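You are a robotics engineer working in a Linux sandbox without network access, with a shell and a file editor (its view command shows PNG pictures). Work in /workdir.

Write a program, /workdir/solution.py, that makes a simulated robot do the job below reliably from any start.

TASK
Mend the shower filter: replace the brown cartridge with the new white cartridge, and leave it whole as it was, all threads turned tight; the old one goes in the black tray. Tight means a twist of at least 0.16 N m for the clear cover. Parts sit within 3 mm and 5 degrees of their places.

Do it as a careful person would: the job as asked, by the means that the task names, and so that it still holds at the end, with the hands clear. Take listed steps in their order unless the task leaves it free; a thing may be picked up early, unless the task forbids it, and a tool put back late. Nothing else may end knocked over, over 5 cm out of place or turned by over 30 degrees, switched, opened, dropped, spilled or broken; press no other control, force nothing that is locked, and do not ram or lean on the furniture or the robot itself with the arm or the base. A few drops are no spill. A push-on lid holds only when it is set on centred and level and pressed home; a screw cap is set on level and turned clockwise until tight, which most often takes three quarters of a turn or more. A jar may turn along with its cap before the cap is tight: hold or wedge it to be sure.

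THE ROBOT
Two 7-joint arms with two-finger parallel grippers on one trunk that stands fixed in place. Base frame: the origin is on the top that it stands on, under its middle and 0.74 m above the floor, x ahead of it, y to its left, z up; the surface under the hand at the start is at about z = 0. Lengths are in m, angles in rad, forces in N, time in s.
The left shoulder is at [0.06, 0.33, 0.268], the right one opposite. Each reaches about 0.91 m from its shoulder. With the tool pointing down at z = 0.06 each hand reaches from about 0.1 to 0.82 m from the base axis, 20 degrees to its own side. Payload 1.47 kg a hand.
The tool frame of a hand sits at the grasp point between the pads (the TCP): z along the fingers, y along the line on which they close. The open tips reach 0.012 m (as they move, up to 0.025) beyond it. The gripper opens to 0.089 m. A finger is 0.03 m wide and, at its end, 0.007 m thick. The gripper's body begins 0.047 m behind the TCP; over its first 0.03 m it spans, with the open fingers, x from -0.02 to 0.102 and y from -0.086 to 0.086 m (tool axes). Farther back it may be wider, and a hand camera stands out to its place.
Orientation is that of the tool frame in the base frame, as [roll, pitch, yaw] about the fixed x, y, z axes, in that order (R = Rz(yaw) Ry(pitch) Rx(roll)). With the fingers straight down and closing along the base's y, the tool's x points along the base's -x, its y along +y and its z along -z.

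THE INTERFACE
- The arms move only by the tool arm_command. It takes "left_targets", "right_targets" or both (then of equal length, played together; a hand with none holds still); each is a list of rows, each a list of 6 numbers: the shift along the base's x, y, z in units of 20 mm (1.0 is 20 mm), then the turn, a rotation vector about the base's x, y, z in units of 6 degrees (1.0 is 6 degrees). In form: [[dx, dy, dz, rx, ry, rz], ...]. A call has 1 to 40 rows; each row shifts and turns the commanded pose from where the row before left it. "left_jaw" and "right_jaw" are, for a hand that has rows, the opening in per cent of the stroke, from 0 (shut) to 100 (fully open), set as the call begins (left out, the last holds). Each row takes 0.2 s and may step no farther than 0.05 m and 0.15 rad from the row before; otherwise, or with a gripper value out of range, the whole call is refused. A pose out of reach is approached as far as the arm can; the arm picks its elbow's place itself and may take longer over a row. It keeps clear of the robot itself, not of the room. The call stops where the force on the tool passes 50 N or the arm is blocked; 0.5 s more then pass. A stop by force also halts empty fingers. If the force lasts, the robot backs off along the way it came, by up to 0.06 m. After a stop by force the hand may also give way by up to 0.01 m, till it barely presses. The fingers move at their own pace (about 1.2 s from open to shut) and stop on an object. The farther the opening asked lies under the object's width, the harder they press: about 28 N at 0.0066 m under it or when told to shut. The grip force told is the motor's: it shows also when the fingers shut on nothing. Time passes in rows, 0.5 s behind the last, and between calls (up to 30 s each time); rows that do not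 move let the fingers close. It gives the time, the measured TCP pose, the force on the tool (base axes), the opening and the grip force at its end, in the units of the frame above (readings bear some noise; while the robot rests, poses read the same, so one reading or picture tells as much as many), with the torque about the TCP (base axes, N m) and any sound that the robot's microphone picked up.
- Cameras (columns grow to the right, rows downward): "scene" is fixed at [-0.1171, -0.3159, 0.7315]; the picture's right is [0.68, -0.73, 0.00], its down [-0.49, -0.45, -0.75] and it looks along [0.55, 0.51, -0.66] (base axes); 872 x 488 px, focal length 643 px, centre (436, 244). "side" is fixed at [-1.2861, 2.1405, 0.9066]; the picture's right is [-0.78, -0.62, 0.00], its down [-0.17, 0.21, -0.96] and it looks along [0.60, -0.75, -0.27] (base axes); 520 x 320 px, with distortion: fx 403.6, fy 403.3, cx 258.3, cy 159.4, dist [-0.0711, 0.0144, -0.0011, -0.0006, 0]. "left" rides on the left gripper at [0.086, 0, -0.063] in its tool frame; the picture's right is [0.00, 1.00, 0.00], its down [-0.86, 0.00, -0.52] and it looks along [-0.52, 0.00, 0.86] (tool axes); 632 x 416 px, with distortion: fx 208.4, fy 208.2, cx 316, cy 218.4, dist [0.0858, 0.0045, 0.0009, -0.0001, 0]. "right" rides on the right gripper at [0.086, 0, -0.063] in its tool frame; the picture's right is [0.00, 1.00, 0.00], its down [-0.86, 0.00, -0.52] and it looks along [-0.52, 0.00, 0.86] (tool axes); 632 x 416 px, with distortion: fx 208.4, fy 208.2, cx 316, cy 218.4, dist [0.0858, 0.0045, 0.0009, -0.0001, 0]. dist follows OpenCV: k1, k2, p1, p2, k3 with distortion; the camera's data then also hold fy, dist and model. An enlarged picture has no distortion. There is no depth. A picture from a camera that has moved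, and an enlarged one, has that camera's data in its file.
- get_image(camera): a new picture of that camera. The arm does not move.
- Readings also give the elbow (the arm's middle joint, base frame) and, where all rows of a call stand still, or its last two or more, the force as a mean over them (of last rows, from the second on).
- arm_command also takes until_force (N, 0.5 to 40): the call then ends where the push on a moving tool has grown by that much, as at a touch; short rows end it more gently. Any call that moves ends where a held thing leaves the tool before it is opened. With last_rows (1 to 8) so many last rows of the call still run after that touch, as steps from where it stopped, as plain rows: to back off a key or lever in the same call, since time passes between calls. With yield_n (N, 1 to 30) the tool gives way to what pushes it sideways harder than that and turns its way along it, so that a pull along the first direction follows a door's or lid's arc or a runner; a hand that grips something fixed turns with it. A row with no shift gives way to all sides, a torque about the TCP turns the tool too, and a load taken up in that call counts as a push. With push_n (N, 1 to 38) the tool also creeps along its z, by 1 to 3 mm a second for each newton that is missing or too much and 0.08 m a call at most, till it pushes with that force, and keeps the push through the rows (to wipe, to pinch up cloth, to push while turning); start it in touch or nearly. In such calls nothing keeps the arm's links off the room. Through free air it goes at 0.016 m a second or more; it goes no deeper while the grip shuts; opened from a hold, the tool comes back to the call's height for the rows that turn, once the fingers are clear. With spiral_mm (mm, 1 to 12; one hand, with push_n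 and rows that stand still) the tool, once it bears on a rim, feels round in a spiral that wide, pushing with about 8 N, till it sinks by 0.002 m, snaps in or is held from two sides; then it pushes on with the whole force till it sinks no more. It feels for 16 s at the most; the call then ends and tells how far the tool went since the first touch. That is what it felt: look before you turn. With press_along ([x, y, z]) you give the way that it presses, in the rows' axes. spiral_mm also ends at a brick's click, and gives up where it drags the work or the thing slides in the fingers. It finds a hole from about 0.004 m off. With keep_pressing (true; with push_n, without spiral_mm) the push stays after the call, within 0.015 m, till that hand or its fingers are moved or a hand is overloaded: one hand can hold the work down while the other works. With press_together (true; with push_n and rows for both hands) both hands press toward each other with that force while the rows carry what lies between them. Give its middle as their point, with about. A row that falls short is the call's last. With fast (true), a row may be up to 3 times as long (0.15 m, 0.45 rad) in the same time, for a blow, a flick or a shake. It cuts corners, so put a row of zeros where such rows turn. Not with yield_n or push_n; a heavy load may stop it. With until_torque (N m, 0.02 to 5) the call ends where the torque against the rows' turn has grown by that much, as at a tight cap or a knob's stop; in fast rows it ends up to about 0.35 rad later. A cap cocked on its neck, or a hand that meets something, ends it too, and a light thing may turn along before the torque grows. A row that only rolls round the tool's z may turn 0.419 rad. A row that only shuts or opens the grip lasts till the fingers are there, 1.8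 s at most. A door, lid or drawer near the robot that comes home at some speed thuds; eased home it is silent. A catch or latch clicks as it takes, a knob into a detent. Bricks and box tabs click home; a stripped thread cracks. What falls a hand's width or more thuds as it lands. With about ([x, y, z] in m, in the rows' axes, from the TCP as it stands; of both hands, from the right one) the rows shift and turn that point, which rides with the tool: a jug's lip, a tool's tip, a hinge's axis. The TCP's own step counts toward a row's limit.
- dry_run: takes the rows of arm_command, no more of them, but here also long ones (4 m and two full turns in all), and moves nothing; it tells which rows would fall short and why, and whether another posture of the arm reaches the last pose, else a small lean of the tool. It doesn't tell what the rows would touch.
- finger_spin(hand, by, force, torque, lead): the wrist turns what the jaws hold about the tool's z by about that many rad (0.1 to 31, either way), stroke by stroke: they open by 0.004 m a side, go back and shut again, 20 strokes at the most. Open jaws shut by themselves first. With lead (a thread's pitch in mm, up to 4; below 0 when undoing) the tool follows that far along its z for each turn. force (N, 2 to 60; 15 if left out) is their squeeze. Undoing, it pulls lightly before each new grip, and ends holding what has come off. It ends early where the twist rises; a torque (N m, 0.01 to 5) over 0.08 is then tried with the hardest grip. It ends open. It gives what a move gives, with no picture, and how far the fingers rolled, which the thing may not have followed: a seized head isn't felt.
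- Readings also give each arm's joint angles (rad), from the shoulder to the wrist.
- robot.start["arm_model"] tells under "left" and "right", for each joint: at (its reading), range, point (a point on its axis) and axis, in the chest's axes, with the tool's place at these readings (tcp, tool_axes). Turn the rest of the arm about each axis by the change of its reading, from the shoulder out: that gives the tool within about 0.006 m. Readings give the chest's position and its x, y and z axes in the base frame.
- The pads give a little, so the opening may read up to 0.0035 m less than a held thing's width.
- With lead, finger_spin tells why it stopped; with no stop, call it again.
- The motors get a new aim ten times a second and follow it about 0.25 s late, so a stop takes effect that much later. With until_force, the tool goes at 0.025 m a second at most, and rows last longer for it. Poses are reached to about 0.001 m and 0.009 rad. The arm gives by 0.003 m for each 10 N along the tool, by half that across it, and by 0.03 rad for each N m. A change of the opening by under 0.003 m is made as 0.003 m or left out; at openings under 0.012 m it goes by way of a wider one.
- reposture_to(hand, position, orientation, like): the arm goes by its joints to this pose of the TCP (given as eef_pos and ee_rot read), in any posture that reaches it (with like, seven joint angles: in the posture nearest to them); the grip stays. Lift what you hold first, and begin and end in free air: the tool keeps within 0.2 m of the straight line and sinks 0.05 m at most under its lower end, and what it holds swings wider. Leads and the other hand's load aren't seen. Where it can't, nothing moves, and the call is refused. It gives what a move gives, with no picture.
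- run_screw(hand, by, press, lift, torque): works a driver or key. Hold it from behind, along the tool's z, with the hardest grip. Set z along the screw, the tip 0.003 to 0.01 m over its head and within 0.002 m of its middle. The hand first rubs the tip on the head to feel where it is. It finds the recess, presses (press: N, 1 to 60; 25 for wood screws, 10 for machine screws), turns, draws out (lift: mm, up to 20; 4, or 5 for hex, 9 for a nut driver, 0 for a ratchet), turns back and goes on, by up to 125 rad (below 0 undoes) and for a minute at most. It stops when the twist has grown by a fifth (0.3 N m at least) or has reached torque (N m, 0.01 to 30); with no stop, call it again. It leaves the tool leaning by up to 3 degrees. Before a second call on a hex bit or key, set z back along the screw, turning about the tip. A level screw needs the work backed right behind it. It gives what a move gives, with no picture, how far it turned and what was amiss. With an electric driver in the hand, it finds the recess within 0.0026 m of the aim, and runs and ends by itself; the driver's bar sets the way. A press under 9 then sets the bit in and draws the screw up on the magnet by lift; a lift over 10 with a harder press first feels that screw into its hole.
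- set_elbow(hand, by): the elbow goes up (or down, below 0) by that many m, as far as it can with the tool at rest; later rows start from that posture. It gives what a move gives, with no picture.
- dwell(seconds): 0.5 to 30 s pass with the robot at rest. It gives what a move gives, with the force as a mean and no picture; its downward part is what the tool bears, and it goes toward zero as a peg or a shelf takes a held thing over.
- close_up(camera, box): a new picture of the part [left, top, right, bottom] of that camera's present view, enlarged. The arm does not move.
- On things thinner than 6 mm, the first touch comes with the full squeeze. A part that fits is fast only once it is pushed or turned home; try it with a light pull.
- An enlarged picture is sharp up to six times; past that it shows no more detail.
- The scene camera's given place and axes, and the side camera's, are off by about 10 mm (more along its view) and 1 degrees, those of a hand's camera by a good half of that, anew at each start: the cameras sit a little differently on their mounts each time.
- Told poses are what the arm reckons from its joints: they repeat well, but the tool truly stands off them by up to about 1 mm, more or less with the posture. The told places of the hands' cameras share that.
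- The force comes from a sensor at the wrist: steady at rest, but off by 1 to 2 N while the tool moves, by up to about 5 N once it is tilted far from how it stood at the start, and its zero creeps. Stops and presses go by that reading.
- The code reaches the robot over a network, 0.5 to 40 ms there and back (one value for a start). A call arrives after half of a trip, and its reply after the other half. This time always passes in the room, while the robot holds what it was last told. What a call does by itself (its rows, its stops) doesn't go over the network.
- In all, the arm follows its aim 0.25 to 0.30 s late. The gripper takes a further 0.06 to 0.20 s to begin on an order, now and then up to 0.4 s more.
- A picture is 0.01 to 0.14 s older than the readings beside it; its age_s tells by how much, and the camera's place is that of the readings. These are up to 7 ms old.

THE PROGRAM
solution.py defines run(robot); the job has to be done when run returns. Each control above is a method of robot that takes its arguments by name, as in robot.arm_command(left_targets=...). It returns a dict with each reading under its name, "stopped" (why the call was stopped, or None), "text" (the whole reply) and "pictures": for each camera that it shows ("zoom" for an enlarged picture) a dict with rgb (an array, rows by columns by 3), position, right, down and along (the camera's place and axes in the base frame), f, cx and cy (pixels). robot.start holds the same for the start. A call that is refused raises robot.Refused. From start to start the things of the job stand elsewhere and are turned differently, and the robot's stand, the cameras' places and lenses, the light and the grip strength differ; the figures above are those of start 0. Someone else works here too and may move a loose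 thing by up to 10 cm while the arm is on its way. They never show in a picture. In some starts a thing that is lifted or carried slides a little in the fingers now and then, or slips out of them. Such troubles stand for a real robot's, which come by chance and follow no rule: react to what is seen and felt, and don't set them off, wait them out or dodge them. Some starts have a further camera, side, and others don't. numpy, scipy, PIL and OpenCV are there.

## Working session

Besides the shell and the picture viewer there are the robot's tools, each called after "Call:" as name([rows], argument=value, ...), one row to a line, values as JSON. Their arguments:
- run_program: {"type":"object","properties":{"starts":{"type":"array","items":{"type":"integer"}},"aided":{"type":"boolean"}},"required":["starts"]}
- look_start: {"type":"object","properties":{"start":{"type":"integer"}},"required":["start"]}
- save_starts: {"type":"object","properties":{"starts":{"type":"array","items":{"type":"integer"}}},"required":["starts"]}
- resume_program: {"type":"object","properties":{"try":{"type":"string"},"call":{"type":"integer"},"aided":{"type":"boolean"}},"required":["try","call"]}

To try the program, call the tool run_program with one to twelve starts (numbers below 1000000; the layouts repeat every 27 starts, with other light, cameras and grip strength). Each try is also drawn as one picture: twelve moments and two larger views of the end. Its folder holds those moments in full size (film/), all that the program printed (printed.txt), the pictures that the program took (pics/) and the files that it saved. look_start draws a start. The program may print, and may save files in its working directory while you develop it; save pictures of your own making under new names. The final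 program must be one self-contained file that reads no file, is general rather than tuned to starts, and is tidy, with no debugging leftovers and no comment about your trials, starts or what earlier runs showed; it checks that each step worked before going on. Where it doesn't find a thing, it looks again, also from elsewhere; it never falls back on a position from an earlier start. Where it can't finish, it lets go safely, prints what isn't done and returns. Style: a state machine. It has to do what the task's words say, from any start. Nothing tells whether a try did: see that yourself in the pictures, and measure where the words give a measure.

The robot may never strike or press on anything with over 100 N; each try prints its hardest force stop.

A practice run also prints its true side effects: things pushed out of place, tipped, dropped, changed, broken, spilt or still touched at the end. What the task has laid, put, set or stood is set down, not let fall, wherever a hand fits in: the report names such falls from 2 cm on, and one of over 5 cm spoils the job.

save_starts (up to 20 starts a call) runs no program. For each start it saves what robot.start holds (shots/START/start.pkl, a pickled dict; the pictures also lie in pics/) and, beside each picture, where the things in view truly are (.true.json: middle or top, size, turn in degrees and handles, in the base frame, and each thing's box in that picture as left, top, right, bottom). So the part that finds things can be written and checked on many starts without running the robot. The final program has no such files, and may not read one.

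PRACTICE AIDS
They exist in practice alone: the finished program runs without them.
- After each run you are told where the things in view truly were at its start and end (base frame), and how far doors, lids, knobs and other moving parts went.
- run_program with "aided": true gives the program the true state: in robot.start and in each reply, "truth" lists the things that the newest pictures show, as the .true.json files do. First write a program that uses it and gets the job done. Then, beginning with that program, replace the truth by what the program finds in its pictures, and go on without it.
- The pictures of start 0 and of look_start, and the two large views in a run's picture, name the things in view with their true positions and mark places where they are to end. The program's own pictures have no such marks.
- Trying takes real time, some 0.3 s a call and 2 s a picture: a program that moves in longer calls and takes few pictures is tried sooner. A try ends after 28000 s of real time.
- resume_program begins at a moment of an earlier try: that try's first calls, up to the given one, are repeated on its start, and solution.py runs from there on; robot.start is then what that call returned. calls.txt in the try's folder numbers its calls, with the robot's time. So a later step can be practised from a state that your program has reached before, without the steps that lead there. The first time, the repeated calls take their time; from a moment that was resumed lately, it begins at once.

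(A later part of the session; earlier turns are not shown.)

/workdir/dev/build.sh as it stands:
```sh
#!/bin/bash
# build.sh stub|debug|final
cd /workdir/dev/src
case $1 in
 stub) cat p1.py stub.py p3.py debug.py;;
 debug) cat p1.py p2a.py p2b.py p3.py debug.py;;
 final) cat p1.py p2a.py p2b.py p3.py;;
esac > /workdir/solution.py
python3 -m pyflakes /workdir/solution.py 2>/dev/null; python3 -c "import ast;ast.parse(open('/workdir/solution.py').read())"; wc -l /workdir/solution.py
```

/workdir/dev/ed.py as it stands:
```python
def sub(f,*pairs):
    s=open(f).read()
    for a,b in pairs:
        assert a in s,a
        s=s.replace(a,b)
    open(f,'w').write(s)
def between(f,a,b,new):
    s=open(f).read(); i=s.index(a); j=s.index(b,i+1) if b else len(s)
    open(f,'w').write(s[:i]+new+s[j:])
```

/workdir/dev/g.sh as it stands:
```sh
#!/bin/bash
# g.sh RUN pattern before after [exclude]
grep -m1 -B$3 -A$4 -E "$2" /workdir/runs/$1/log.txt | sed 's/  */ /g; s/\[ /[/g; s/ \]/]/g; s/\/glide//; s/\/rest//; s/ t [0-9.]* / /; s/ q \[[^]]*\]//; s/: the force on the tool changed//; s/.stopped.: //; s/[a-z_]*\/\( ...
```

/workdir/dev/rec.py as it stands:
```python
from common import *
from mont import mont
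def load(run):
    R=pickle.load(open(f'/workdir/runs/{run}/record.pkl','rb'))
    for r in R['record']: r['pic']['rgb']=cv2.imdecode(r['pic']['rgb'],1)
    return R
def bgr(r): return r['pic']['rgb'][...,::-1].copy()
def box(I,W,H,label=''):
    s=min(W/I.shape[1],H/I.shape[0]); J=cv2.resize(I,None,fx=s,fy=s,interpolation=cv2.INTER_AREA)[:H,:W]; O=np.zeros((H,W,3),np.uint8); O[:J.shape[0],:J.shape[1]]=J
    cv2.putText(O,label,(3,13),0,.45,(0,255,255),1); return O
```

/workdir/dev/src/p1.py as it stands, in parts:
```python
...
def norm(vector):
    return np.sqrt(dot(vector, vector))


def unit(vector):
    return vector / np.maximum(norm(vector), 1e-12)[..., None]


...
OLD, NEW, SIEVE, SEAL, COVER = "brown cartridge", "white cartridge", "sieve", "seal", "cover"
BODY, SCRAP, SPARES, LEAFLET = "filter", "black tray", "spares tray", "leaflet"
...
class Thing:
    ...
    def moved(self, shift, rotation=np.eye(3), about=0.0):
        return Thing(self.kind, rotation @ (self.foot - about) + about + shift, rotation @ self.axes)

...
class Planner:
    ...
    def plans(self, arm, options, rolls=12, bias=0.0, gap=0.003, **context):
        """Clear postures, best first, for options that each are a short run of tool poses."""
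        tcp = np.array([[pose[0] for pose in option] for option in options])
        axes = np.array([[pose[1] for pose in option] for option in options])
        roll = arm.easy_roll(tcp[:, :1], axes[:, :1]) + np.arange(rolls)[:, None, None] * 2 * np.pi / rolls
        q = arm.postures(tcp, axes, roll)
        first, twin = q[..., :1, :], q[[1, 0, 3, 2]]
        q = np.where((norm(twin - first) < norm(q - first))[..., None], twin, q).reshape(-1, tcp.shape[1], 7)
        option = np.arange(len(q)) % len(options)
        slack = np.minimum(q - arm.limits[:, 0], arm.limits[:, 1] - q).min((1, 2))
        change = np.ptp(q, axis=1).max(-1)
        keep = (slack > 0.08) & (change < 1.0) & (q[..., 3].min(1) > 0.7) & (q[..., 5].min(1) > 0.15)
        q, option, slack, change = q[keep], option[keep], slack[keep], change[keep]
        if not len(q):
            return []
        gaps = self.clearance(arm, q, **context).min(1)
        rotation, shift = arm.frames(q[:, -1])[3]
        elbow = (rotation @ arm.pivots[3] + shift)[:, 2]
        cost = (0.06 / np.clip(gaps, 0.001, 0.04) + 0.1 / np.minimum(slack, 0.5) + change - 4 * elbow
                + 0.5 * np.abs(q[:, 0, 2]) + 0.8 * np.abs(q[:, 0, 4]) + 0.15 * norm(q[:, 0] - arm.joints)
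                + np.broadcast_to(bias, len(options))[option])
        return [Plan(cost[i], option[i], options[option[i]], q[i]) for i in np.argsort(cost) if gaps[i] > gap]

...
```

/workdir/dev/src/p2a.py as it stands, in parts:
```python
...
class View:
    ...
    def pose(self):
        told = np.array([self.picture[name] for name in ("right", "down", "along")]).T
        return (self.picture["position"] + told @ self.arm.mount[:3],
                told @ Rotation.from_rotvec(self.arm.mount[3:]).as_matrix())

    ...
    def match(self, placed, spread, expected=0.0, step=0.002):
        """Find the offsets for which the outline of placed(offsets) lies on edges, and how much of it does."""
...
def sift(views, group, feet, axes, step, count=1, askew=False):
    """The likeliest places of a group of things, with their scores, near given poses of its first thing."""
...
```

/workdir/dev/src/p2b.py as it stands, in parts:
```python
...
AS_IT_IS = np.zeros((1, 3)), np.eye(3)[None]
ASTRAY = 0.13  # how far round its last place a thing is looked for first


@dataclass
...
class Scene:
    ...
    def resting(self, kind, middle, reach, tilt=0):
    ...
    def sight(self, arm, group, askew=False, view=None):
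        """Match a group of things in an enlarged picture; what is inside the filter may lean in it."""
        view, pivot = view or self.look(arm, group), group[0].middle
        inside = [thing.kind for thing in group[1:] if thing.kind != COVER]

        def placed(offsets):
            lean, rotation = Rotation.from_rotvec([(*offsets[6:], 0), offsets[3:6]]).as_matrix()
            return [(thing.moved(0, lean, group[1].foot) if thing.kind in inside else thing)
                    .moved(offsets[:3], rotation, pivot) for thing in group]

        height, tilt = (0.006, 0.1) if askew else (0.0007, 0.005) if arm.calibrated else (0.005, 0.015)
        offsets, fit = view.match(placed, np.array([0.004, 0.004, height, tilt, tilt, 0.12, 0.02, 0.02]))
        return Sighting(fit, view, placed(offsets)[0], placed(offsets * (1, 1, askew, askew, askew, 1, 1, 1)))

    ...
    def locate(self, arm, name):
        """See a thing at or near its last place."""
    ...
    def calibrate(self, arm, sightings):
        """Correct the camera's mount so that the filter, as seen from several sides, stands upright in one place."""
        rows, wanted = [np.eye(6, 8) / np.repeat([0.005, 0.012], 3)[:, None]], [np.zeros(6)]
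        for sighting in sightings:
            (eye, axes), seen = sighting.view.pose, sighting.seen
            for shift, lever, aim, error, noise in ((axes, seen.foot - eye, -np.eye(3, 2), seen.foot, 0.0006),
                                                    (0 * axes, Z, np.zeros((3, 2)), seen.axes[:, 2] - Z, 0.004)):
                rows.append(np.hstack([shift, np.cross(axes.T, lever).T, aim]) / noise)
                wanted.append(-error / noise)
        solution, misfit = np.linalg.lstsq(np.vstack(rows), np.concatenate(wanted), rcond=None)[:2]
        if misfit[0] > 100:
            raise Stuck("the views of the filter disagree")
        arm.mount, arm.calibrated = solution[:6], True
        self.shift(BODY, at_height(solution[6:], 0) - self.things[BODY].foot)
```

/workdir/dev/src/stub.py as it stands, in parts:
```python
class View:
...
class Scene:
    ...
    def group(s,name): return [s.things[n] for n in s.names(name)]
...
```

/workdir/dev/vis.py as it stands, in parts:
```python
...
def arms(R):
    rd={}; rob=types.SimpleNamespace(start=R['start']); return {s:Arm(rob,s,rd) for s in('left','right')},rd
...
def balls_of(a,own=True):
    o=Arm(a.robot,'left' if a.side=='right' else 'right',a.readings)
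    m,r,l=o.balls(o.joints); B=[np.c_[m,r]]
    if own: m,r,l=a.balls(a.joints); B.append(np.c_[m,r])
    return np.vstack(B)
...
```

```bash
cd /workdir/dev; ./g.sh 036_start1098 "STATE calibrate" 8 62 "close_up|get_image|swing| T (steel|red|white|brown|clear)"; grep -h "V sight" /workdir/runs/036_start1098/log.txt | sed -n '14,40p' | sed 's/  */ /g; s/V sight fit//' | cut -c1-75
```

```text
 V sift 177420 0.65 0.50 0.44 0.44 filte e[-9.1 -7.7] yaw 7
 V sight fit 0.72 filte e[3.2 -3.3] yaw -0 cover e[3.2 -3.3 -0.5] tilt 0/0
 V sift 4489 0.83 0.83 0.47 0.43 white e[-5.9 5.4 -0.5] tilt 0/0
 V sight fit 0.85 white e[3. -1.4 -0.5] tilt 0/0 
 V discover None leafl e[3.4 -1.6] yaw -1 black e[-3.1 -7.8] yaw -0 spare e[1.5 5.3] yaw 1 filte e[3.2 -3.3] yaw -0 white e[3. -1.4 -0.5] tilt 0/0
STATE calibrate cover left cpu 12
 V sift 300 0.56 0.38 0.36 0.35 filte e[-0.4 -1.1] yaw -6
 V sight fit 0.52 filte e[4.6 3.4] yaw 2 cover e[4.6 3.4 -0.5] tilt 0/0
 V sift 300 0.64 0.45 0.43 0.42 filte e[-4.8 -3.5] yaw 4
 V sight fit 0.70 filte e[2.6 -6.2] yaw -0 cover e[2.6 -6.2 -0.5] tilt 0/0
 V sift 1849 0.66 0.58 0.54 0.36 white e[3.2 27.7 -0.5] tilt 0/0
 V sight fit 0.43 white e[0.6 21.9 -0.5] tilt 0/0 
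 V sight fit 0.38 white e[3.2 30.7 -0.5] tilt 0/0 
 V sight fit 0.53 white e[-4.5 3. -0.5] tilt 0/0 
 V sift 300 0.56 0.50 0.41 0.37 filte e[2.4 2.2] yaw -1
 V sight fit 0.42 filte e[-0.4 4.4] yaw 5 cover e[-0.4 4.4 -0.5] tilt 0/0
 V sight fit 0.48 filte e[0.8 5.2] yaw 8 cover e[0.8 5.2 -0.5] tilt 0/0
 V sight fit 0.47 filte e[0.2 4.6] yaw -35 cover e[0.2 4.6 -0.5] tilt 0/0
 V sight fit 0.40 filte e[0.3 3.6] yaw 58 cover e[0.3 3.6 -0.5] tilt 0/0
 V sift 15888 0.56 0.50 0.41 0.37 filte e[2.4 2.2] yaw -1
 V sight fit 0.44 filte e[-0.3 4.5] yaw 6 cover e[-0.3 4.5 -0.5] tilt 0/0
 V sight fit 0.48 filte e[0.7 5.2] yaw 8 cover e[0.7 5.2 -0.5] tilt 0/0
 V sight fit 0.47 filte e[0.1 5.1] yaw -34 cover e[0.1 5.1 -0.5] tilt 0/0
 V sight fit 0.44 filte e[-0.7 4.1] yaw 53 cover e[-0.7 4.1 -0.5] tilt 0/0
 V sight fit 0.40 filte e[-1.7 4.5] yaw 6 cover e[-1.7 4.5 -0.5] tilt 0/0
calibrate: the views of the filter disagree
STATE recover cover left cpu 19
 #35 back_off/rise l [0.2904 0.1063 0.1754] F [0.1 -0.1 0.2] Mz 0.0 w 0.0888 0.0 
STATE calibrate cover left cpu 19
 V sift 1849 0.53 0.50 0.31 0.17 white e[7.2 36.6 -0.5] tilt 0/0
 V sight fit 0.38 white e[4.3 26.6 -0.5] tilt 0/0 
 V sight fit 0.47 white e[-1. 14.1 -0.5] tilt 0/0 
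 V sight fit 0.35 white e[7.2 41. -0.5] tilt 0/0 
 V sift 300 0.71 0.46 0.44 0.43 filte e[1.6 1.8] yaw -4
 V sight fit 0.70 filte e[-6. 0.2] yaw -0 cover e[-6. 0.2 -0.5] tilt 0/0
 V sift 300 0.62 0.54 0.53 0.42 filte e[-2.2 -5.3] yaw 4
 V sight fit 0.71 filte e[2.2 -6.1] yaw -0 cover e[2.2 -6.1 -0.5] tilt 0/0
  0.47 filte e[0.1 5.1] yaw -34 cover e[ 0.1 5.1 -0.5] tilt 0/0
  0.44 filte e[-0.7 4.1] yaw 53 cover e[-0.7 4.1 -0.5] tilt 0/0
  0.40 filte e[-1.7 4.5] yaw 6 cover e[-1.7 4.5 -0.5] tilt 0/0
  0.38 white e[ 4.3 26.6 -0.5] tilt 0/0 
  0.47 white e[-1. 14.1 -0.5] tilt 0/0 
  0.35 white e[ 7.2 41. -0.5] tilt 0/0 
  0.70 filte e[-6. 0.2] yaw -0 cover e[-6. 0.2 -0.5] tilt 0/0
  0.71 filte e[ 2.2 -6.1] yaw -0 cover e[ 2.2 -6.1 -0.5] tilt 0/0
  0.69 filte e[4.2 3.9] yaw -1 cover e[ 4.2 3.9 -0.5] tilt 0/0
  0.69 filte e[-0.1 -0.1] yaw -0 cover e[-0.1 -0.1 -0.5] tilt 0/0
  0.78 cover e[ 0.5 0.4 -0.5] tilt 0/0 
  0.75 filte e[ 1.4 -0.7] yaw 0 seal e[ 1.6 -0.4 -0. ] tilt 0/0
  0.78 filte e[ 0.5 -0.3] yaw -0 seal e[ 0.6 0.1 -0. ] tilt 0/0
  0.98 seal e[ 0.2 -0.7 0. ] tilt 0/0 
  0.72 filte e[ 0.2 -0.9] yaw -7 sieve e[ 0.5 0.1 -0. ] tilt 0/0
  0.87 sieve e[ 0.4 -0.1 0. ] tilt 0/0 
  0.76 filte e[ 0.4 -0.1] yaw 0 brown e[ 0.3 0.2 -0.5] tilt 0/0
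  0.77 filte e[ 0.8 -0.6] yaw 0 brown e[ 0.8 -0.3 -0.5] tilt 0/0
  0.84 brown e[ 0.9 -0.3 -0.5] tilt 0/0 
  0.85 white e[-0.2 0.1 -0.5] tilt 0/0 
  0.74 filte e[ 0.3 -0.9] yaw 0 
  0.77 filte e[ 0.6 -0.2] yaw -0 white e[ 0.4 -0.2 -1.4] tilt 0/0
  0.87 sieve e[ 0.4 -0.3 0. ] tilt 0/0 
  0.75 filte e[ 0.3 -0.1] yaw -0 white e[ 0.1 -0.3 -0.5] tilt 0/0
  0.74 filte e[ 0.5 -0.2] yaw -0 sieve e[ 0.8 -0.7 -0. ] tilt 1/0
  0.97 seal e[ 0.1 -0.6 0. ] tilt 0/0 
  0.71 filte e[ 0.3 -0.2] yaw -0 sieve e[ 1. -0.7 0. ] tilt 0/0
```

```bash
cd /workdir/dev; cat vis.py; sed -n '/    def match/,/^def sift/p' src/p2a.py
```

```text
from rec import *
import types,os,time,sys
np.set_printoptions(precision=4,suppress=True,linewidth=200)
for f in ('p1','p2a','p2b'):
    if os.path.exists(f'/workdir/dev/src/{f}.py'): exec(compile(open(f'/workdir/dev/src/{f}.py').read(),f'/workdir/dev/src/{f}.py','exec'))
def tt(r,k):
    t=r['truth'][k]; c=np.array(t['centre'])
    if k in PARTS: return Thing(k,at_height(c,np.mean(t['foot_top_z'])-PARTS[k].height/2))
    return Thing(k,at_height(c,0),turn(Z,t['yaw']*DEG))
def arms(R):
    rd={}; rob=types.SimpleNamespace(start=R['start']); return {s:Arm(rob,s,rd) for s in('left','right')},rd
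def draw(v,things,I=None,col=(0,255,0),k=1,step=0.002):
    I=v.picture['rgb'][...,::-1].copy() if I is None else I
    if k!=1 and I.shape[1]<700: I=cv2.resize(I,None,fx=k,fy=k,interpolation=cv2.INTER_CUBIC)
    px,n,sh=v.trace(Shape(things,step))[:3]
    for p in px[sh]: cv2.circle(I,tuple(int(x) for x in np.rint(((p+.5)*k-.5)*16)),14,col,-1,cv2.LINE_AA,4)
    return I
def six(g,x):
    about=g[0].foot+g[0].axes[:,2]*0.03
    return [t.moved(x[:3],Rotation.from_rotvec(x[3:6]).as_matrix(),about) for t in g]
RUNS=['015_start0']+['017_start%d'%s for s in (13,19,22)]+['020_start%d'%s for s in (3,5,10,101)]
def subject(r):
    """names of what a recorded zoom was aimed at"""
    if r['who'][-1]=='inspect': return [r['load'][0]]
    best=None
    for n,(f,a) in r['things'].items():
        if n in r['stack'] or n==LEAFLET: continue
        c=f+Z*(0.04 if n==BODY else PARTS[n].height/2 if n in PARTS else 0)
        d=np.linalg.norm(proj(r['pic'],c)-(316,208))
        if best is None or d<best[0]: best=(d,n)
    n=best[1]
    return [n] if n!=BODY else [BODY,COVER] if COVER in r['stack'] else [BODY]+r['stack']
def zooms(runs=RUNS,zoom=True):
    M=pickle.load(open('mounts.pkl','rb'))
    for run in runs:
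        R=load(run); A,rd=arms(R)
        for i,r in enumerate(R['record']):
            if r['zoom']!=zoom or (run,r['side']) not in M: continue
            rd.update(r['readings']); a=A[r['side']]; a.mount=M[run,r['side']]; a.load=r['load'] and Thing(*r['load'])
            yield run,i,r,a
def balls_of(a,own=True):
    o=Arm(a.robot,'left' if a.side=='right' else 'right',a.readings)
    m,r,l=o.balls(o.joints); B=[np.c_[m,r]]
    if own: m,r,l=a.balls(a.joints); B.append(np.c_[m,r])
    return np.vstack(B)
def mk(a,r): return View(a,r['pic'],balls_of(a,r['who'][-1]!='inspect'))
def views(run,ns=None,zoom=False):
    R=load(run); A,rd=arms(R)
    for r in R['record']:
        if (r['n'] not in ns) if ns else r['zoom']!=zoom: continue
        rd.update(r['readings']); a=A[r['side']]; a.mount=r['mount']; a.calibrated=r['mount'].any(); a.load=r['load'] and Thing(*r['load'])
        yield r,a,View(a,r['pic'],balls_of(a,'inspect' not in r['who']))
    def match(self, placed, spread, expected=0.0, step=0.002):
        """Find the offsets for which the outline of placed(offsets) lies on edges, and how much of it does."""
        random, best = np.random.default_rng(0), np.zeros(len(spread))
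        for rough in (True, False):
            origin = best
            pixels, normals, shown = self.trace(Shape(placed(expected + origin * spread), step))
            if shown.mean() < 0.15:
                return expected + best * spread, 0.0
            moved = [self.project(Shape(placed(expected + (origin + nudge) * spread), step).outline(self.pose[0])[0])
                     for nudge in 0.01 * np.eye(len(best))]
            rates = dot(moved - pixels, normals).T[shown] / 0.01
            reach = int(np.clip(2.5 * rough * np.percentile(norm(rates), 90), 6, 120))
            clear, exact = self.crossings(pixels[shown], normals[shown], np.arange(-reach, reach + 1.0))
            tries, width = best[None], 1.0
            while rough and width * reach > 3:
                blur = max(width * reach / 14, 1.0)
                near = cv2.GaussianBlur(cv2.dilate(clear, np.ones((1, 2 * int(blur) + 1))), (0, 1), blur)
                tries = np.vstack([tries, random.choice(tries, 1500) + random.normal(0, width, (1500, len(best)))])
                columns = np.clip(np.rint(tries @ rates.T).astype(int) + reach, 0, 2 * reach)
                merit = near[np.arange(len(rates)), columns].mean(1) - 0.004 * dot(tries, tries)
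                tries, width = tries[np.argsort(-merit)[:60]], width / 2.2
            best = tries[0]
            for blur in (2.5, 2.0, 1.5, 1.2, 1.2):
                miss = exact - (rates @ (best - origin))[:, None]
                pull = clear * np.exp(-0.5 * (miss / blur) ** 2)
                weights = pull / (pull.sum(1, keepdims=True) + 0.2)
                best = best + np.linalg.solve((rates.T * weights.sum(1)) @ rates + 4 * np.eye(len(best)),
                                              rates.T @ dot(weights, miss) - 4 * best)
        return expected + best * spread, pull.max(1).mean()


def sift(views, group, feet, axes, step, count=1, askew=False):
```

```bash
cd /workdir/dev; grep -h "V calibrate" /workdir/runs/03[26]*/log.txt | sed 's/  */ /g; s/V calibrate//; s/yaw.*//' | cut -c1-90; cat > c1.py <<'E'
from vis import *
import glob
runs=[f.split('/')[-2] for f in sorted(glob.glob('/workdir/runs/03[26]*/record.pkl'))][int(sys.argv[1])::2]
rng=np.random.default_rng(1); res={}
for run in runs:
    R=load(run); A,rd=arms(R); rec=R['record']
    idx=[i for i,r in enumerate(rec) if r['who'][0]=='calibrate' and not r['zoom']][-3:]
    for i in idx:
        r=rec[i]; true=[x['mount'] for x in rec if x['side']==r['side']][-1]
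        z=next(x for x in rec[i+1:] if x['who'][:3]==['calibrate','locate','find'])
        if COVER not in r['stack']: continue
        rd.update(r['readings']); a=A[r['side']]; a.calibrated=False
        S=Scene(list(A.values())); S.things.update({k:Thing(k,*v) for k,v in r['things'].items()}); S.stack+=r['stack']
        for rep in range(3):
            a.mount=true+(rng.normal(0,1,6)*[.0055,.0055,.007,.009,.009,.009] if rep else -true)
            v=View(a,r['pic'],balls_of(a)); zv=View(a,z['pic'],balls_of(a)); g=S.group(BODY)
            c=sift([v],g,*S.resting(BODY,g[0].foot,0.015),count=4)
            found=c[0][1]; ray=found[0].foot+Z*0.05-v.pose[0]; ray/=ray[2]
            f=[S.sight(a,[t.moved(ray*h) for t in found],view=zv).fit for h in (0,-0.008,0.008,-0.016,0.016)]
            for k,x in (('one',f[0]),('three',max(f[:3])),('five',max(f))): res.setdefault(k,[]).append(x)
for k,x in res.items(): print(k,len(x),np.round(np.sort(x)[:12],2))
E
(OMP_NUM_THREADS=1 timeout 550 python c1.py 0 > /tmp/c0 2>&1 &  OMP_NUM_THREADS=1 timeout 550 python c1.py 1 > /tmp/c1 2>&1; wait); tail -n 4 /tmp/c0 /tmp/c1
```

```text
  [ 0.0079 0.0035 0.0159 0.0031 0.0039 -0.0004] filte e[-0.8 0.6] 
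  [-0.003 -0.0031 -0.018 -0.0135 -0.0114 -0.0055] filte e[0.1 0.8] 
  [0.0011 0.0019 0.0083 0.0073 0.0025 0.0018] filte e[0. 0.3] 
  [ 0.0025 -0.0039 0.0029 0.0044 -0.0028 -0.0025] filte e[0. 0.2] 
  [ 0.0005 -0.0021 0.0083 -0.0008 0.0056 0.0032] filte e[-0.1 -0.3] 
  [-0.0002 0.0063 -0.0001 -0.004 0.0026 0.0015] filte e[-0.5 0.7] 
  [ 0.0051 0.0009 0.0047 0.0017 -0.0029 -0.0039] filte e[-0.6 -0.9] 
  [ 0.0014 0.0005 -0.013 -0.0016 0.0019 0.0001] filte e[ 0.2 -0. ] 
  [ 0.0031 -0.006 -0.013 -0.0095 0.01 0.0054] filte e[ 0.1 -0.5] 
  [-0.0007 0.0024 0.0053 0.0069 -0.0065 -0.0037] filte e[-0.2 0. ] 
  [-0.0011 0.003 0.0083 -0.0026 -0.0017 -0.0009] filte e[-0.5 0.3] 
  [-0.0044 0.0009 0.0088 -0.0007 -0.0073 -0.0021] filte e[-0.1 0.1] 
  [-0.0077 -0.0008 -0.0093 -0.0005 -0.001 0.0045] filte e[-0.5 0.5] 
  [ 0.0018 0.0024 -0.0092 -0.0018 0.0021 0.0005] filte e[-0.2 0.2] 
  [ 0.0016 -0.0022 0.008 -0.0041 0.0015 -0.0003] filte e[-0.6 0.4] 
  [ 0.003 -0.0036 0.0043 -0.0141 0.0046 -0.001 ] filte e[ 0.5 -0.3] 
  [-0.001 -0. 0.0009 0.0045 0.0011 0.0013] filte e[ 0.1 -0.5] 
  [-0.0018 -0.0021 0.0166 0.0064 -0.0034 -0.001 ] filte e[ 0. -0.4] 
==> /tmp/c0 <==
one 54 [0.42 0.48 0.51 0.56 0.58 0.59 0.6  0.61 0.61 0.62 0.62 0.62]
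three 54 [0.53 0.55 0.58 0.61 0.64 0.64 0.64 0.64 0.64 0.64 0.64 0.65]
five 54 [0.53 0.55 0.59 0.61 0.64 0.64 0.64 0.64 0.65 0.65 0.65 0.65]

==> /tmp/c1 <==
one 54 [0.54 0.56 0.58 0.58 0.58 0.59 0.61 0.62 0.62 0.63 0.63 0.63]
three 54 [0.54 0.57 0.58 0.61 0.63 0.63 0.63 0.63 0.64 0.64 0.64 0.65]
five 54 [0.54 0.57 0.58 0.63 0.63 0.63 0.63 0.64 0.64 0.64 0.65 0.65]
```

```bash
cd /workdir/dev; python - <<'E'
from ed import *
sub('src/p2b.py',
('''        offsets, fit = view.match(placed, np.array([0.004, 0.004, height, tilt, tilt, 0.12, 0.02, 0.02]))
''','''        spread = np.array([0.004, 0.004, height, tilt, tilt, 0.12, 0.02, 0.02])
        away = np.r_[unit(pivot - view.pose[0]), np.zeros(5)]
        matches = [view.match(placed, spread, away * depth) for depth in ([0] if arm.calibrated else DEPTH_ERRORS)]
        offsets, fit = max(matches, key=lambda match: match[1])
'''),
('''ASTRAY = 0.13  # how far round its last place a thing is looked for first
''','''ASTRAY = 0.13  # how far round its last place a thing is looked for first
DEPTH_ERRORS = np.linspace(-0.022, 0.022, 5)  # of a camera's told place along its view
'''),
('''[np.eye(6, 8) / np.repeat([0.005, 0.012], 3)[:, None]]''','''[np.eye(6, 8) / MOUNT_ERRORS[:, None]]'''),
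('''DEPTH_ERRORS = np.linspace(-0.022, 0.022, 5)  # of a camera's told place along its view
''','''MOUNT_ERRORS = np.array([0.005, 0.005, 0.011, 0.01, 0.01, 0.01])  # usual ones in a camera's told place and axes
DEPTH_ERRORS = MOUNT_ERRORS[2] * np.arange(-2, 3)
'''))
E
cat > c2.py <<'E'
from vis import *
import glob
runs=[f.split('/')[-2] for f in sorted(glob.glob('/workdir/runs/03[26]*/record.pkl'))][int(sys.argv[1])::2]
rng=np.random.default_rng(1)
for run in runs:
    R=load(run); A,rd=arms(R); rec=R['record']; out=[]
    idx=[i for i,r in enumerate(rec) if r['who'][0]=='calibrate' and not r['zoom']][-3:]
    r=rec[idx[0]]; true=[x['mount'] for x in rec if x['side']==r['side']][-1]; a=A[r['side']]
    for dz in (-0.03,-0.02,0.02,0.03):
        S=Scene(list(A.values())); S.things.update({k:Thing(k,*v) for k,v in r['things'].items()}); S.stack+=r['stack']
        a.calibrated=False; a.mount=m0=true+rng.normal(0,1,6)*[.005,.005,0,.008,.008,.008]+np.eye(6)[2]*dz; ss=[]
        try:
            for i in idx:
                z=next(x for x in rec[i+1:] if x['who'][:3]==['calibrate','locate','find']); rd.update(rec[i]['readings'])
                v=View(a,rec[i]['pic'],balls_of(a)); zv=View(a,z['pic'],balls_of(a))
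                S.review=lambda *a,**k:v; S.look=lambda *a,**k:zv
                ss.append(S.locate(a,BODY))
            S.calibrate(a,ss); e=m0+a.mount-true
            out.append('%.2f %.1f/%.0f'%(min(s.fit for s in ss),1000*norm(e[:3]),1000*norm(e[3:])))
        except Stuck as e: out.append(str(e)[-12:])
    print(run[9:],*out,sep=' | ',flush=True)
E
(OMP_NUM_THREADS=1 timeout 550 python c2.py 0 > /tmp/c0 2>&1 &  OMP_NUM_THREADS=1 timeout 550 python c2.py 1 > /tmp/c1 2>&1; wait); tail -q -n 9 /tmp/c0 /tmp/c1
```

```text
23 | 0.67 1.4/3 | 0.76 0.8/3 | 0.75 0.4/4 | 0.52 0.7/4
30 | 0.58 0.5/4 | 0.65 0.8/6 | 0.62 0.2/1 | 0.58 0.6/5
33 | 0.61 0.8/6 | 0.59 0.7/4 | 0.52 0.4/5 | 0.56 0.9/9
37 | 0.76 1.2/10 | 0.76 0.5/2 | 0.76 0.4/3 | 0.66 1.0/17
49 | 0.64 0.8/8 | 0.64 0.3/7 | 0.61 0.8/9 | 0.56 1.1/10
51 | ter disagree | 0.61 0.5/4 | 0.67 0.4/6 | 0.58 0.2/3
1093 | 0.64 1.1/9 | 0.68 1.4/14 | 0.63 0.6/9 | 0.60 0.8/8
1098 | 0.61 0.5/2 | 0.70 0.2/4 | 0.61 0.7/11 | 0.59 0.4/10
28 | 0.66 0.3/1 | 0.63 0.5/4 | 0.63 0.4/4 | 0.60 0.3/3
32 | 0.60 0.8/4 | 0.56 0.5/5 | 0.61 0.5/3 | 0.59 0.4/4
36 | 0.63 0.3/5 | 0.67 0.9/5 | 0.67 0.1/4 | 0.62 0.2/6
42 | 0.63 0.9/10 | 0.69 0.5/2 | 0.69 0.2/3 | 0.62 1.1/19
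50 | 0.72 0.8/8 | 0.72 0.5/7 | 0.71 0.8/10 | 0.71 0.4/9
53 | ter disagree | 0.69 0.3/3 | 0.69 0.4/6 | 0.60 0.7/7
1096 | 0.57 0.8/8 | 0.63 1.3/14 | 0.53 0.7/7 | 0.63 0.7/8
```

```bash
cd /workdir/runs; awk '$2>150 && $2<345 {printf "%s:%d%s ", $1,$2,substr($4,1,1)}' 035_start1098/calls.txt; echo; cd ../dev; ./g.sh 036_start1098 "STATE pull seal" 0 16 "close_up|get_image| V | T "
```

```text
101:150a 102:156r 103:156g 104:156c 105:157a 106:165a 107:167a 108:168a 109:169a 110:172a 111:172r 112:172g 113:173c 114:176r 115:177r 116:180r 117:181r 118:182r 119:183r 120:185r 121:185g 122:186c 123:187a 124:195a 125:196a 126:197a 127:198a 128:200a 129:203r 130:205r 131:209r 132:214r 133:214g 134:214c 135:216a 136:222a 137:225a 138:227a 139:227c 140:229a 141:232a 142:233a 143:235a 144:236a 145:238a 146:240a 147:241a 148:246r 149:253r 150:253g 151:253c 152:253c 153:254a 154:262a 155:264a 156:265a 157:266a 158:269a 159:270r 160:270g 161:270c 162:272r 163:273a 164:273g 165:274c 166:278a 167:280a 168:282a 169:284a 170:288r 171:288g 172:288c 173:289a 174:296a 175:299a 176:300a 177:301a 178:303a 179:304r 180:304g 181:304c 182:309r 183:313r 184:315r 185:315g 186:316c 187:317a 188:323a 189:326a 190:328a 191:328c 192:329a 193:333a 194:334a 195:337a 196:339a 197:340a 198:342a 199:344a 
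STATE pull seal left cpu 29
 #121 pull/travel/swing l [0.2932 0.1121 0.1753] F [0. -0.1 0.] Mz 0.0 w 0.0725 0.0 
 #122 pull/travel/swing r [0.3312 -0.4797 0.4894] F [-0.2 0.1 -0.1] Mz 0.0 w 0.0888 0.1 
 #123 team_up/swing/swing r [0.4085 -0.4713 0.6049] F [-0.1 -0.1 0.1] Mz 0.07 w 0.0888 0.0 
 #124 team_up/swing/swing r [0.3871 -0.2188 0.7123] F [-0.5 -0.2 0.2] Mz 0.18 w 0.0888 0.0 
 #125 pull/travel/swing r [0.225 0.0304 0.2988] F [-0.3 -0.2 0.1] Mz 0.06 w 0.0888 0.2 
 #126 pull/travel/swing r [0.2248 0.0304 0.1886] F [-0.3 -0.3 0.2] Mz 0.08 w 0.0888 0.0 
 #129 pull/jaw r [0.2244 0.0296 0.1879] F [-0.2 -0.2 0.2] Mz 0.08 w 0.0619 0.1 
 #130 pull/feel r [0.2476 0.0628 0.081] F [-0.2 -0.1 0.1] Mz 0.07 w 0.0619 0.1 
 #131 pull/feel r [0.2805 0.0972 0.0692] F [-0.3 -0.3 0.3] Mz 0.07 w 0.0619 0.1 
 #132 grip/jaw r [0.2801 0.0973 0.0691] F [-0.6 -0.1 0.5] Mz 0.05 w 0.04 26.9 
```

```bash
cat > /workdir/solution.py <<'E'
def run(robot):
    s=robot.start
    print(s['stopped']); print(s['text'][:400])
    for k in ('right_eef_pos','right_ee_rot','right_force','right_joint angles','left_eef_pos','left_joint angles'): print(k,s[k])
E
```

```text
(no output)
```

Call:
resume_program(try="035_start1098", call=124)

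```text
start 1098: the program ran to its end; ended at 195 s after 0 calls; force stops 0; side effects: none; picture: runs/037_start1098/film.png
truly, at the start (base frame, m): shower filter body middle [0.288, 0.112, 0.024], turned -66.0 degrees; white cartridge middle [0.302, 0.333, 0.054], turned -91.0 degrees; steel sieve middle [0.288, 0.112, 0.087], turned -66.0 degrees; red seal middle [0.288, 0.112, 0.097], turned -66.0 degrees; clear cover middle [0.288, 0.112, 0.078], turned -66.0 degrees; brown cartridge middle [0.288, 0.112, 0.061], turned -66.0 degrees; black tray top [0.331, -0.066, 0.005], turned -72.0 degrees; spares tray middle [0.332, 0.378, 0.008], turned -91.0 degrees; shower filter leaflet middle [0.576, 0.057, 0.133], turned -91.0 degrees; black tray middle [0.331, -0.066, 0.011], turned -72.0 degrees; toy boat middle [0.25, 0.7, 0.018], turned -20.0 degrees
truly, at the end (base frame, m): shower filter body middle [0.292, 0.107, 0.024], turned -26.0 degrees; white cartridge middle [0.302, 0.333, 0.054], turned -91.0 degrees; steel sieve middle [0.292, 0.107, 0.087], turned -26.0 degrees; red seal middle [0.292, 0.107, 0.097], turned -26.0 degrees; clear cover middle [0.374, 0.205, 0.043], turned 99.0 degrees; brown cartridge middle [0.292, 0.107, 0.061], turned -26.0 degrees; black tray middle [0.331, -0.066, 0.011], turned -72.0 degrees; shower filter leaflet middle [0.576, 0.057, 0.133], turned -91.0 degrees; spares tray middle [0.332, 0.378, 0.008], turned -91.0 degrees
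None
clock: 195.2
left_eef_pos: [0.2952, 0.1081, 0.1747]
left_ee_rot: [-3.14, 0.108, 0.958]
left_force: [-0.2, -0.4, -0.2]
left_moment: [0.06, -0.04, 0.0]
left_grip_width: 0.0725
left_finger_force: 0.0
left_joint angles: [0.874, -0.452, -0.176, 2.635, 0.038, 0.944, 1.649]
left_elbow: [0.0151, 0.399, 0.5541]
right_eef_pos: [0.2547, 0.0532, 0.083]
right_ee_rot: [-3.138, -1.356, 0.951]
right_force: [-0.3,
right_eef_pos [0.2547, 0.0532, 0.083]
right_ee_rot [-3.138, -1.356, 0.951]
right_force [-0.3, -0.3, 0.1]
right_joint angles [3.061, -0.503, -2.058, 2.899, -3.056, 1.382, 2.695]
left_eef_pos [0.2952, 0.1081, 0.1747]
left_joint angles [0.874, -0.452, -0.176, 2.635, 0.038, 0.944, 1.649]
```

Call:
resume_program(try="035_start1098", call=125)

```text
start 1098: the program ran to its end; ended at 196 s after 0 calls; force stops 0; side effects: none; picture: runs/038_start1098/film.png
truly, at the start (base frame, m): shower filter body middle [0.288, 0.112, 0.024], turned -66.0 degrees; white cartridge middle [0.302, 0.333, 0.054], turned -91.0 degrees; steel sieve middle [0.288, 0.112, 0.087], turned -66.0 degrees; red seal middle [0.288, 0.112, 0.097], turned -66.0 degrees; clear cover middle [0.288, 0.112, 0.078], turned -66.0 degrees; brown cartridge middle [0.288, 0.112, 0.061], turned -66.0 degrees; black tray top [0.331, -0.066, 0.005], turned -72.0 degrees; spares tray middle [0.332, 0.378, 0.008], turned -91.0 degrees; shower filter leaflet middle [0.576, 0.057, 0.133], turned -91.0 degrees; black tray middle [0.331, -0.066, 0.011], turned -72.0 degrees; toy boat middle [0.25, 0.7, 0.018], turned -20.0 degrees
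truly, at the end (base frame, m): shower filter body middle [0.292, 0.107, 0.024], turned -26.0 degrees; white cartridge middle [0.302, 0.333, 0.054], turned -91.0 degrees; steel sieve middle [0.292, 0.107, 0.087], turned -26.0 degrees; red seal middle [0.292, 0.107, 0.097], turned -26.0 degrees; clear cover middle [0.374, 0.205, 0.043], turned 99.0 degrees; brown cartridge middle [0.292, 0.107, 0.061], turned -26.0 degrees; black tray top [0.331, -0.066, 0.005], turned -72.0 degrees; black tray middle [0.331, -0.066, 0.011], turned -72.0 degrees; shower filter leaflet middle [0.576, 0.057, 0.133], turned -91.0 degrees; spares tray middle [0.332, 0.378, 0.008], turned -91.0 degrees
None
clock: 196.2
left_eef_pos: [0.2952, 0.1081, 0.1747]
left_ee_rot: [-3.14, 0.108, 0.958]
left_force: [0.1, -0.2, -0.3]
left_moment: [0.03, 0.0, 0.0]
left_grip_width: 0.0725
left_finger_force: 0.0
left_joint angles: [0.874, -0.452, -0.176, 2.635, 0.038, 0.944, 1.649]
left_elbow: [0.0151, 0.399, 0.5541]
right_eef_pos: [0.2564, 0.0562, 0.0818]
right_ee_rot: [-3.137, -1.356, 0.951]
right_force: [-0.2, -
right_eef_pos [0.2564, 0.0562, 0.0818]
right_ee_rot [-3.137, -1.356, 0.951]
right_force [-0.2, -0.1, -0.1]
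right_joint angles [3.072, -0.515, -2.07, 2.887, -3.061, 1.381, 2.688]
left_eef_pos [0.2952, 0.1081, 0.1747]
left_joint angles [0.874, -0.452, -0.176, 2.635, 0.038, 0.944, 1.649]
```

```bash
cd /workdir/dev; python - <<'E'
from ed import *
sub('src/p1.py',
('''arm.limits[:, 1] - q).min((1, 2))
''','''arm.limits[:, 1] - q).min((1, 2)) - 0.06
'''),('keep = (slack > 0.08)','keep = (slack > 0.02)'))
E
./build.sh debug
```

```text
1879 /workdir/solution.py
```

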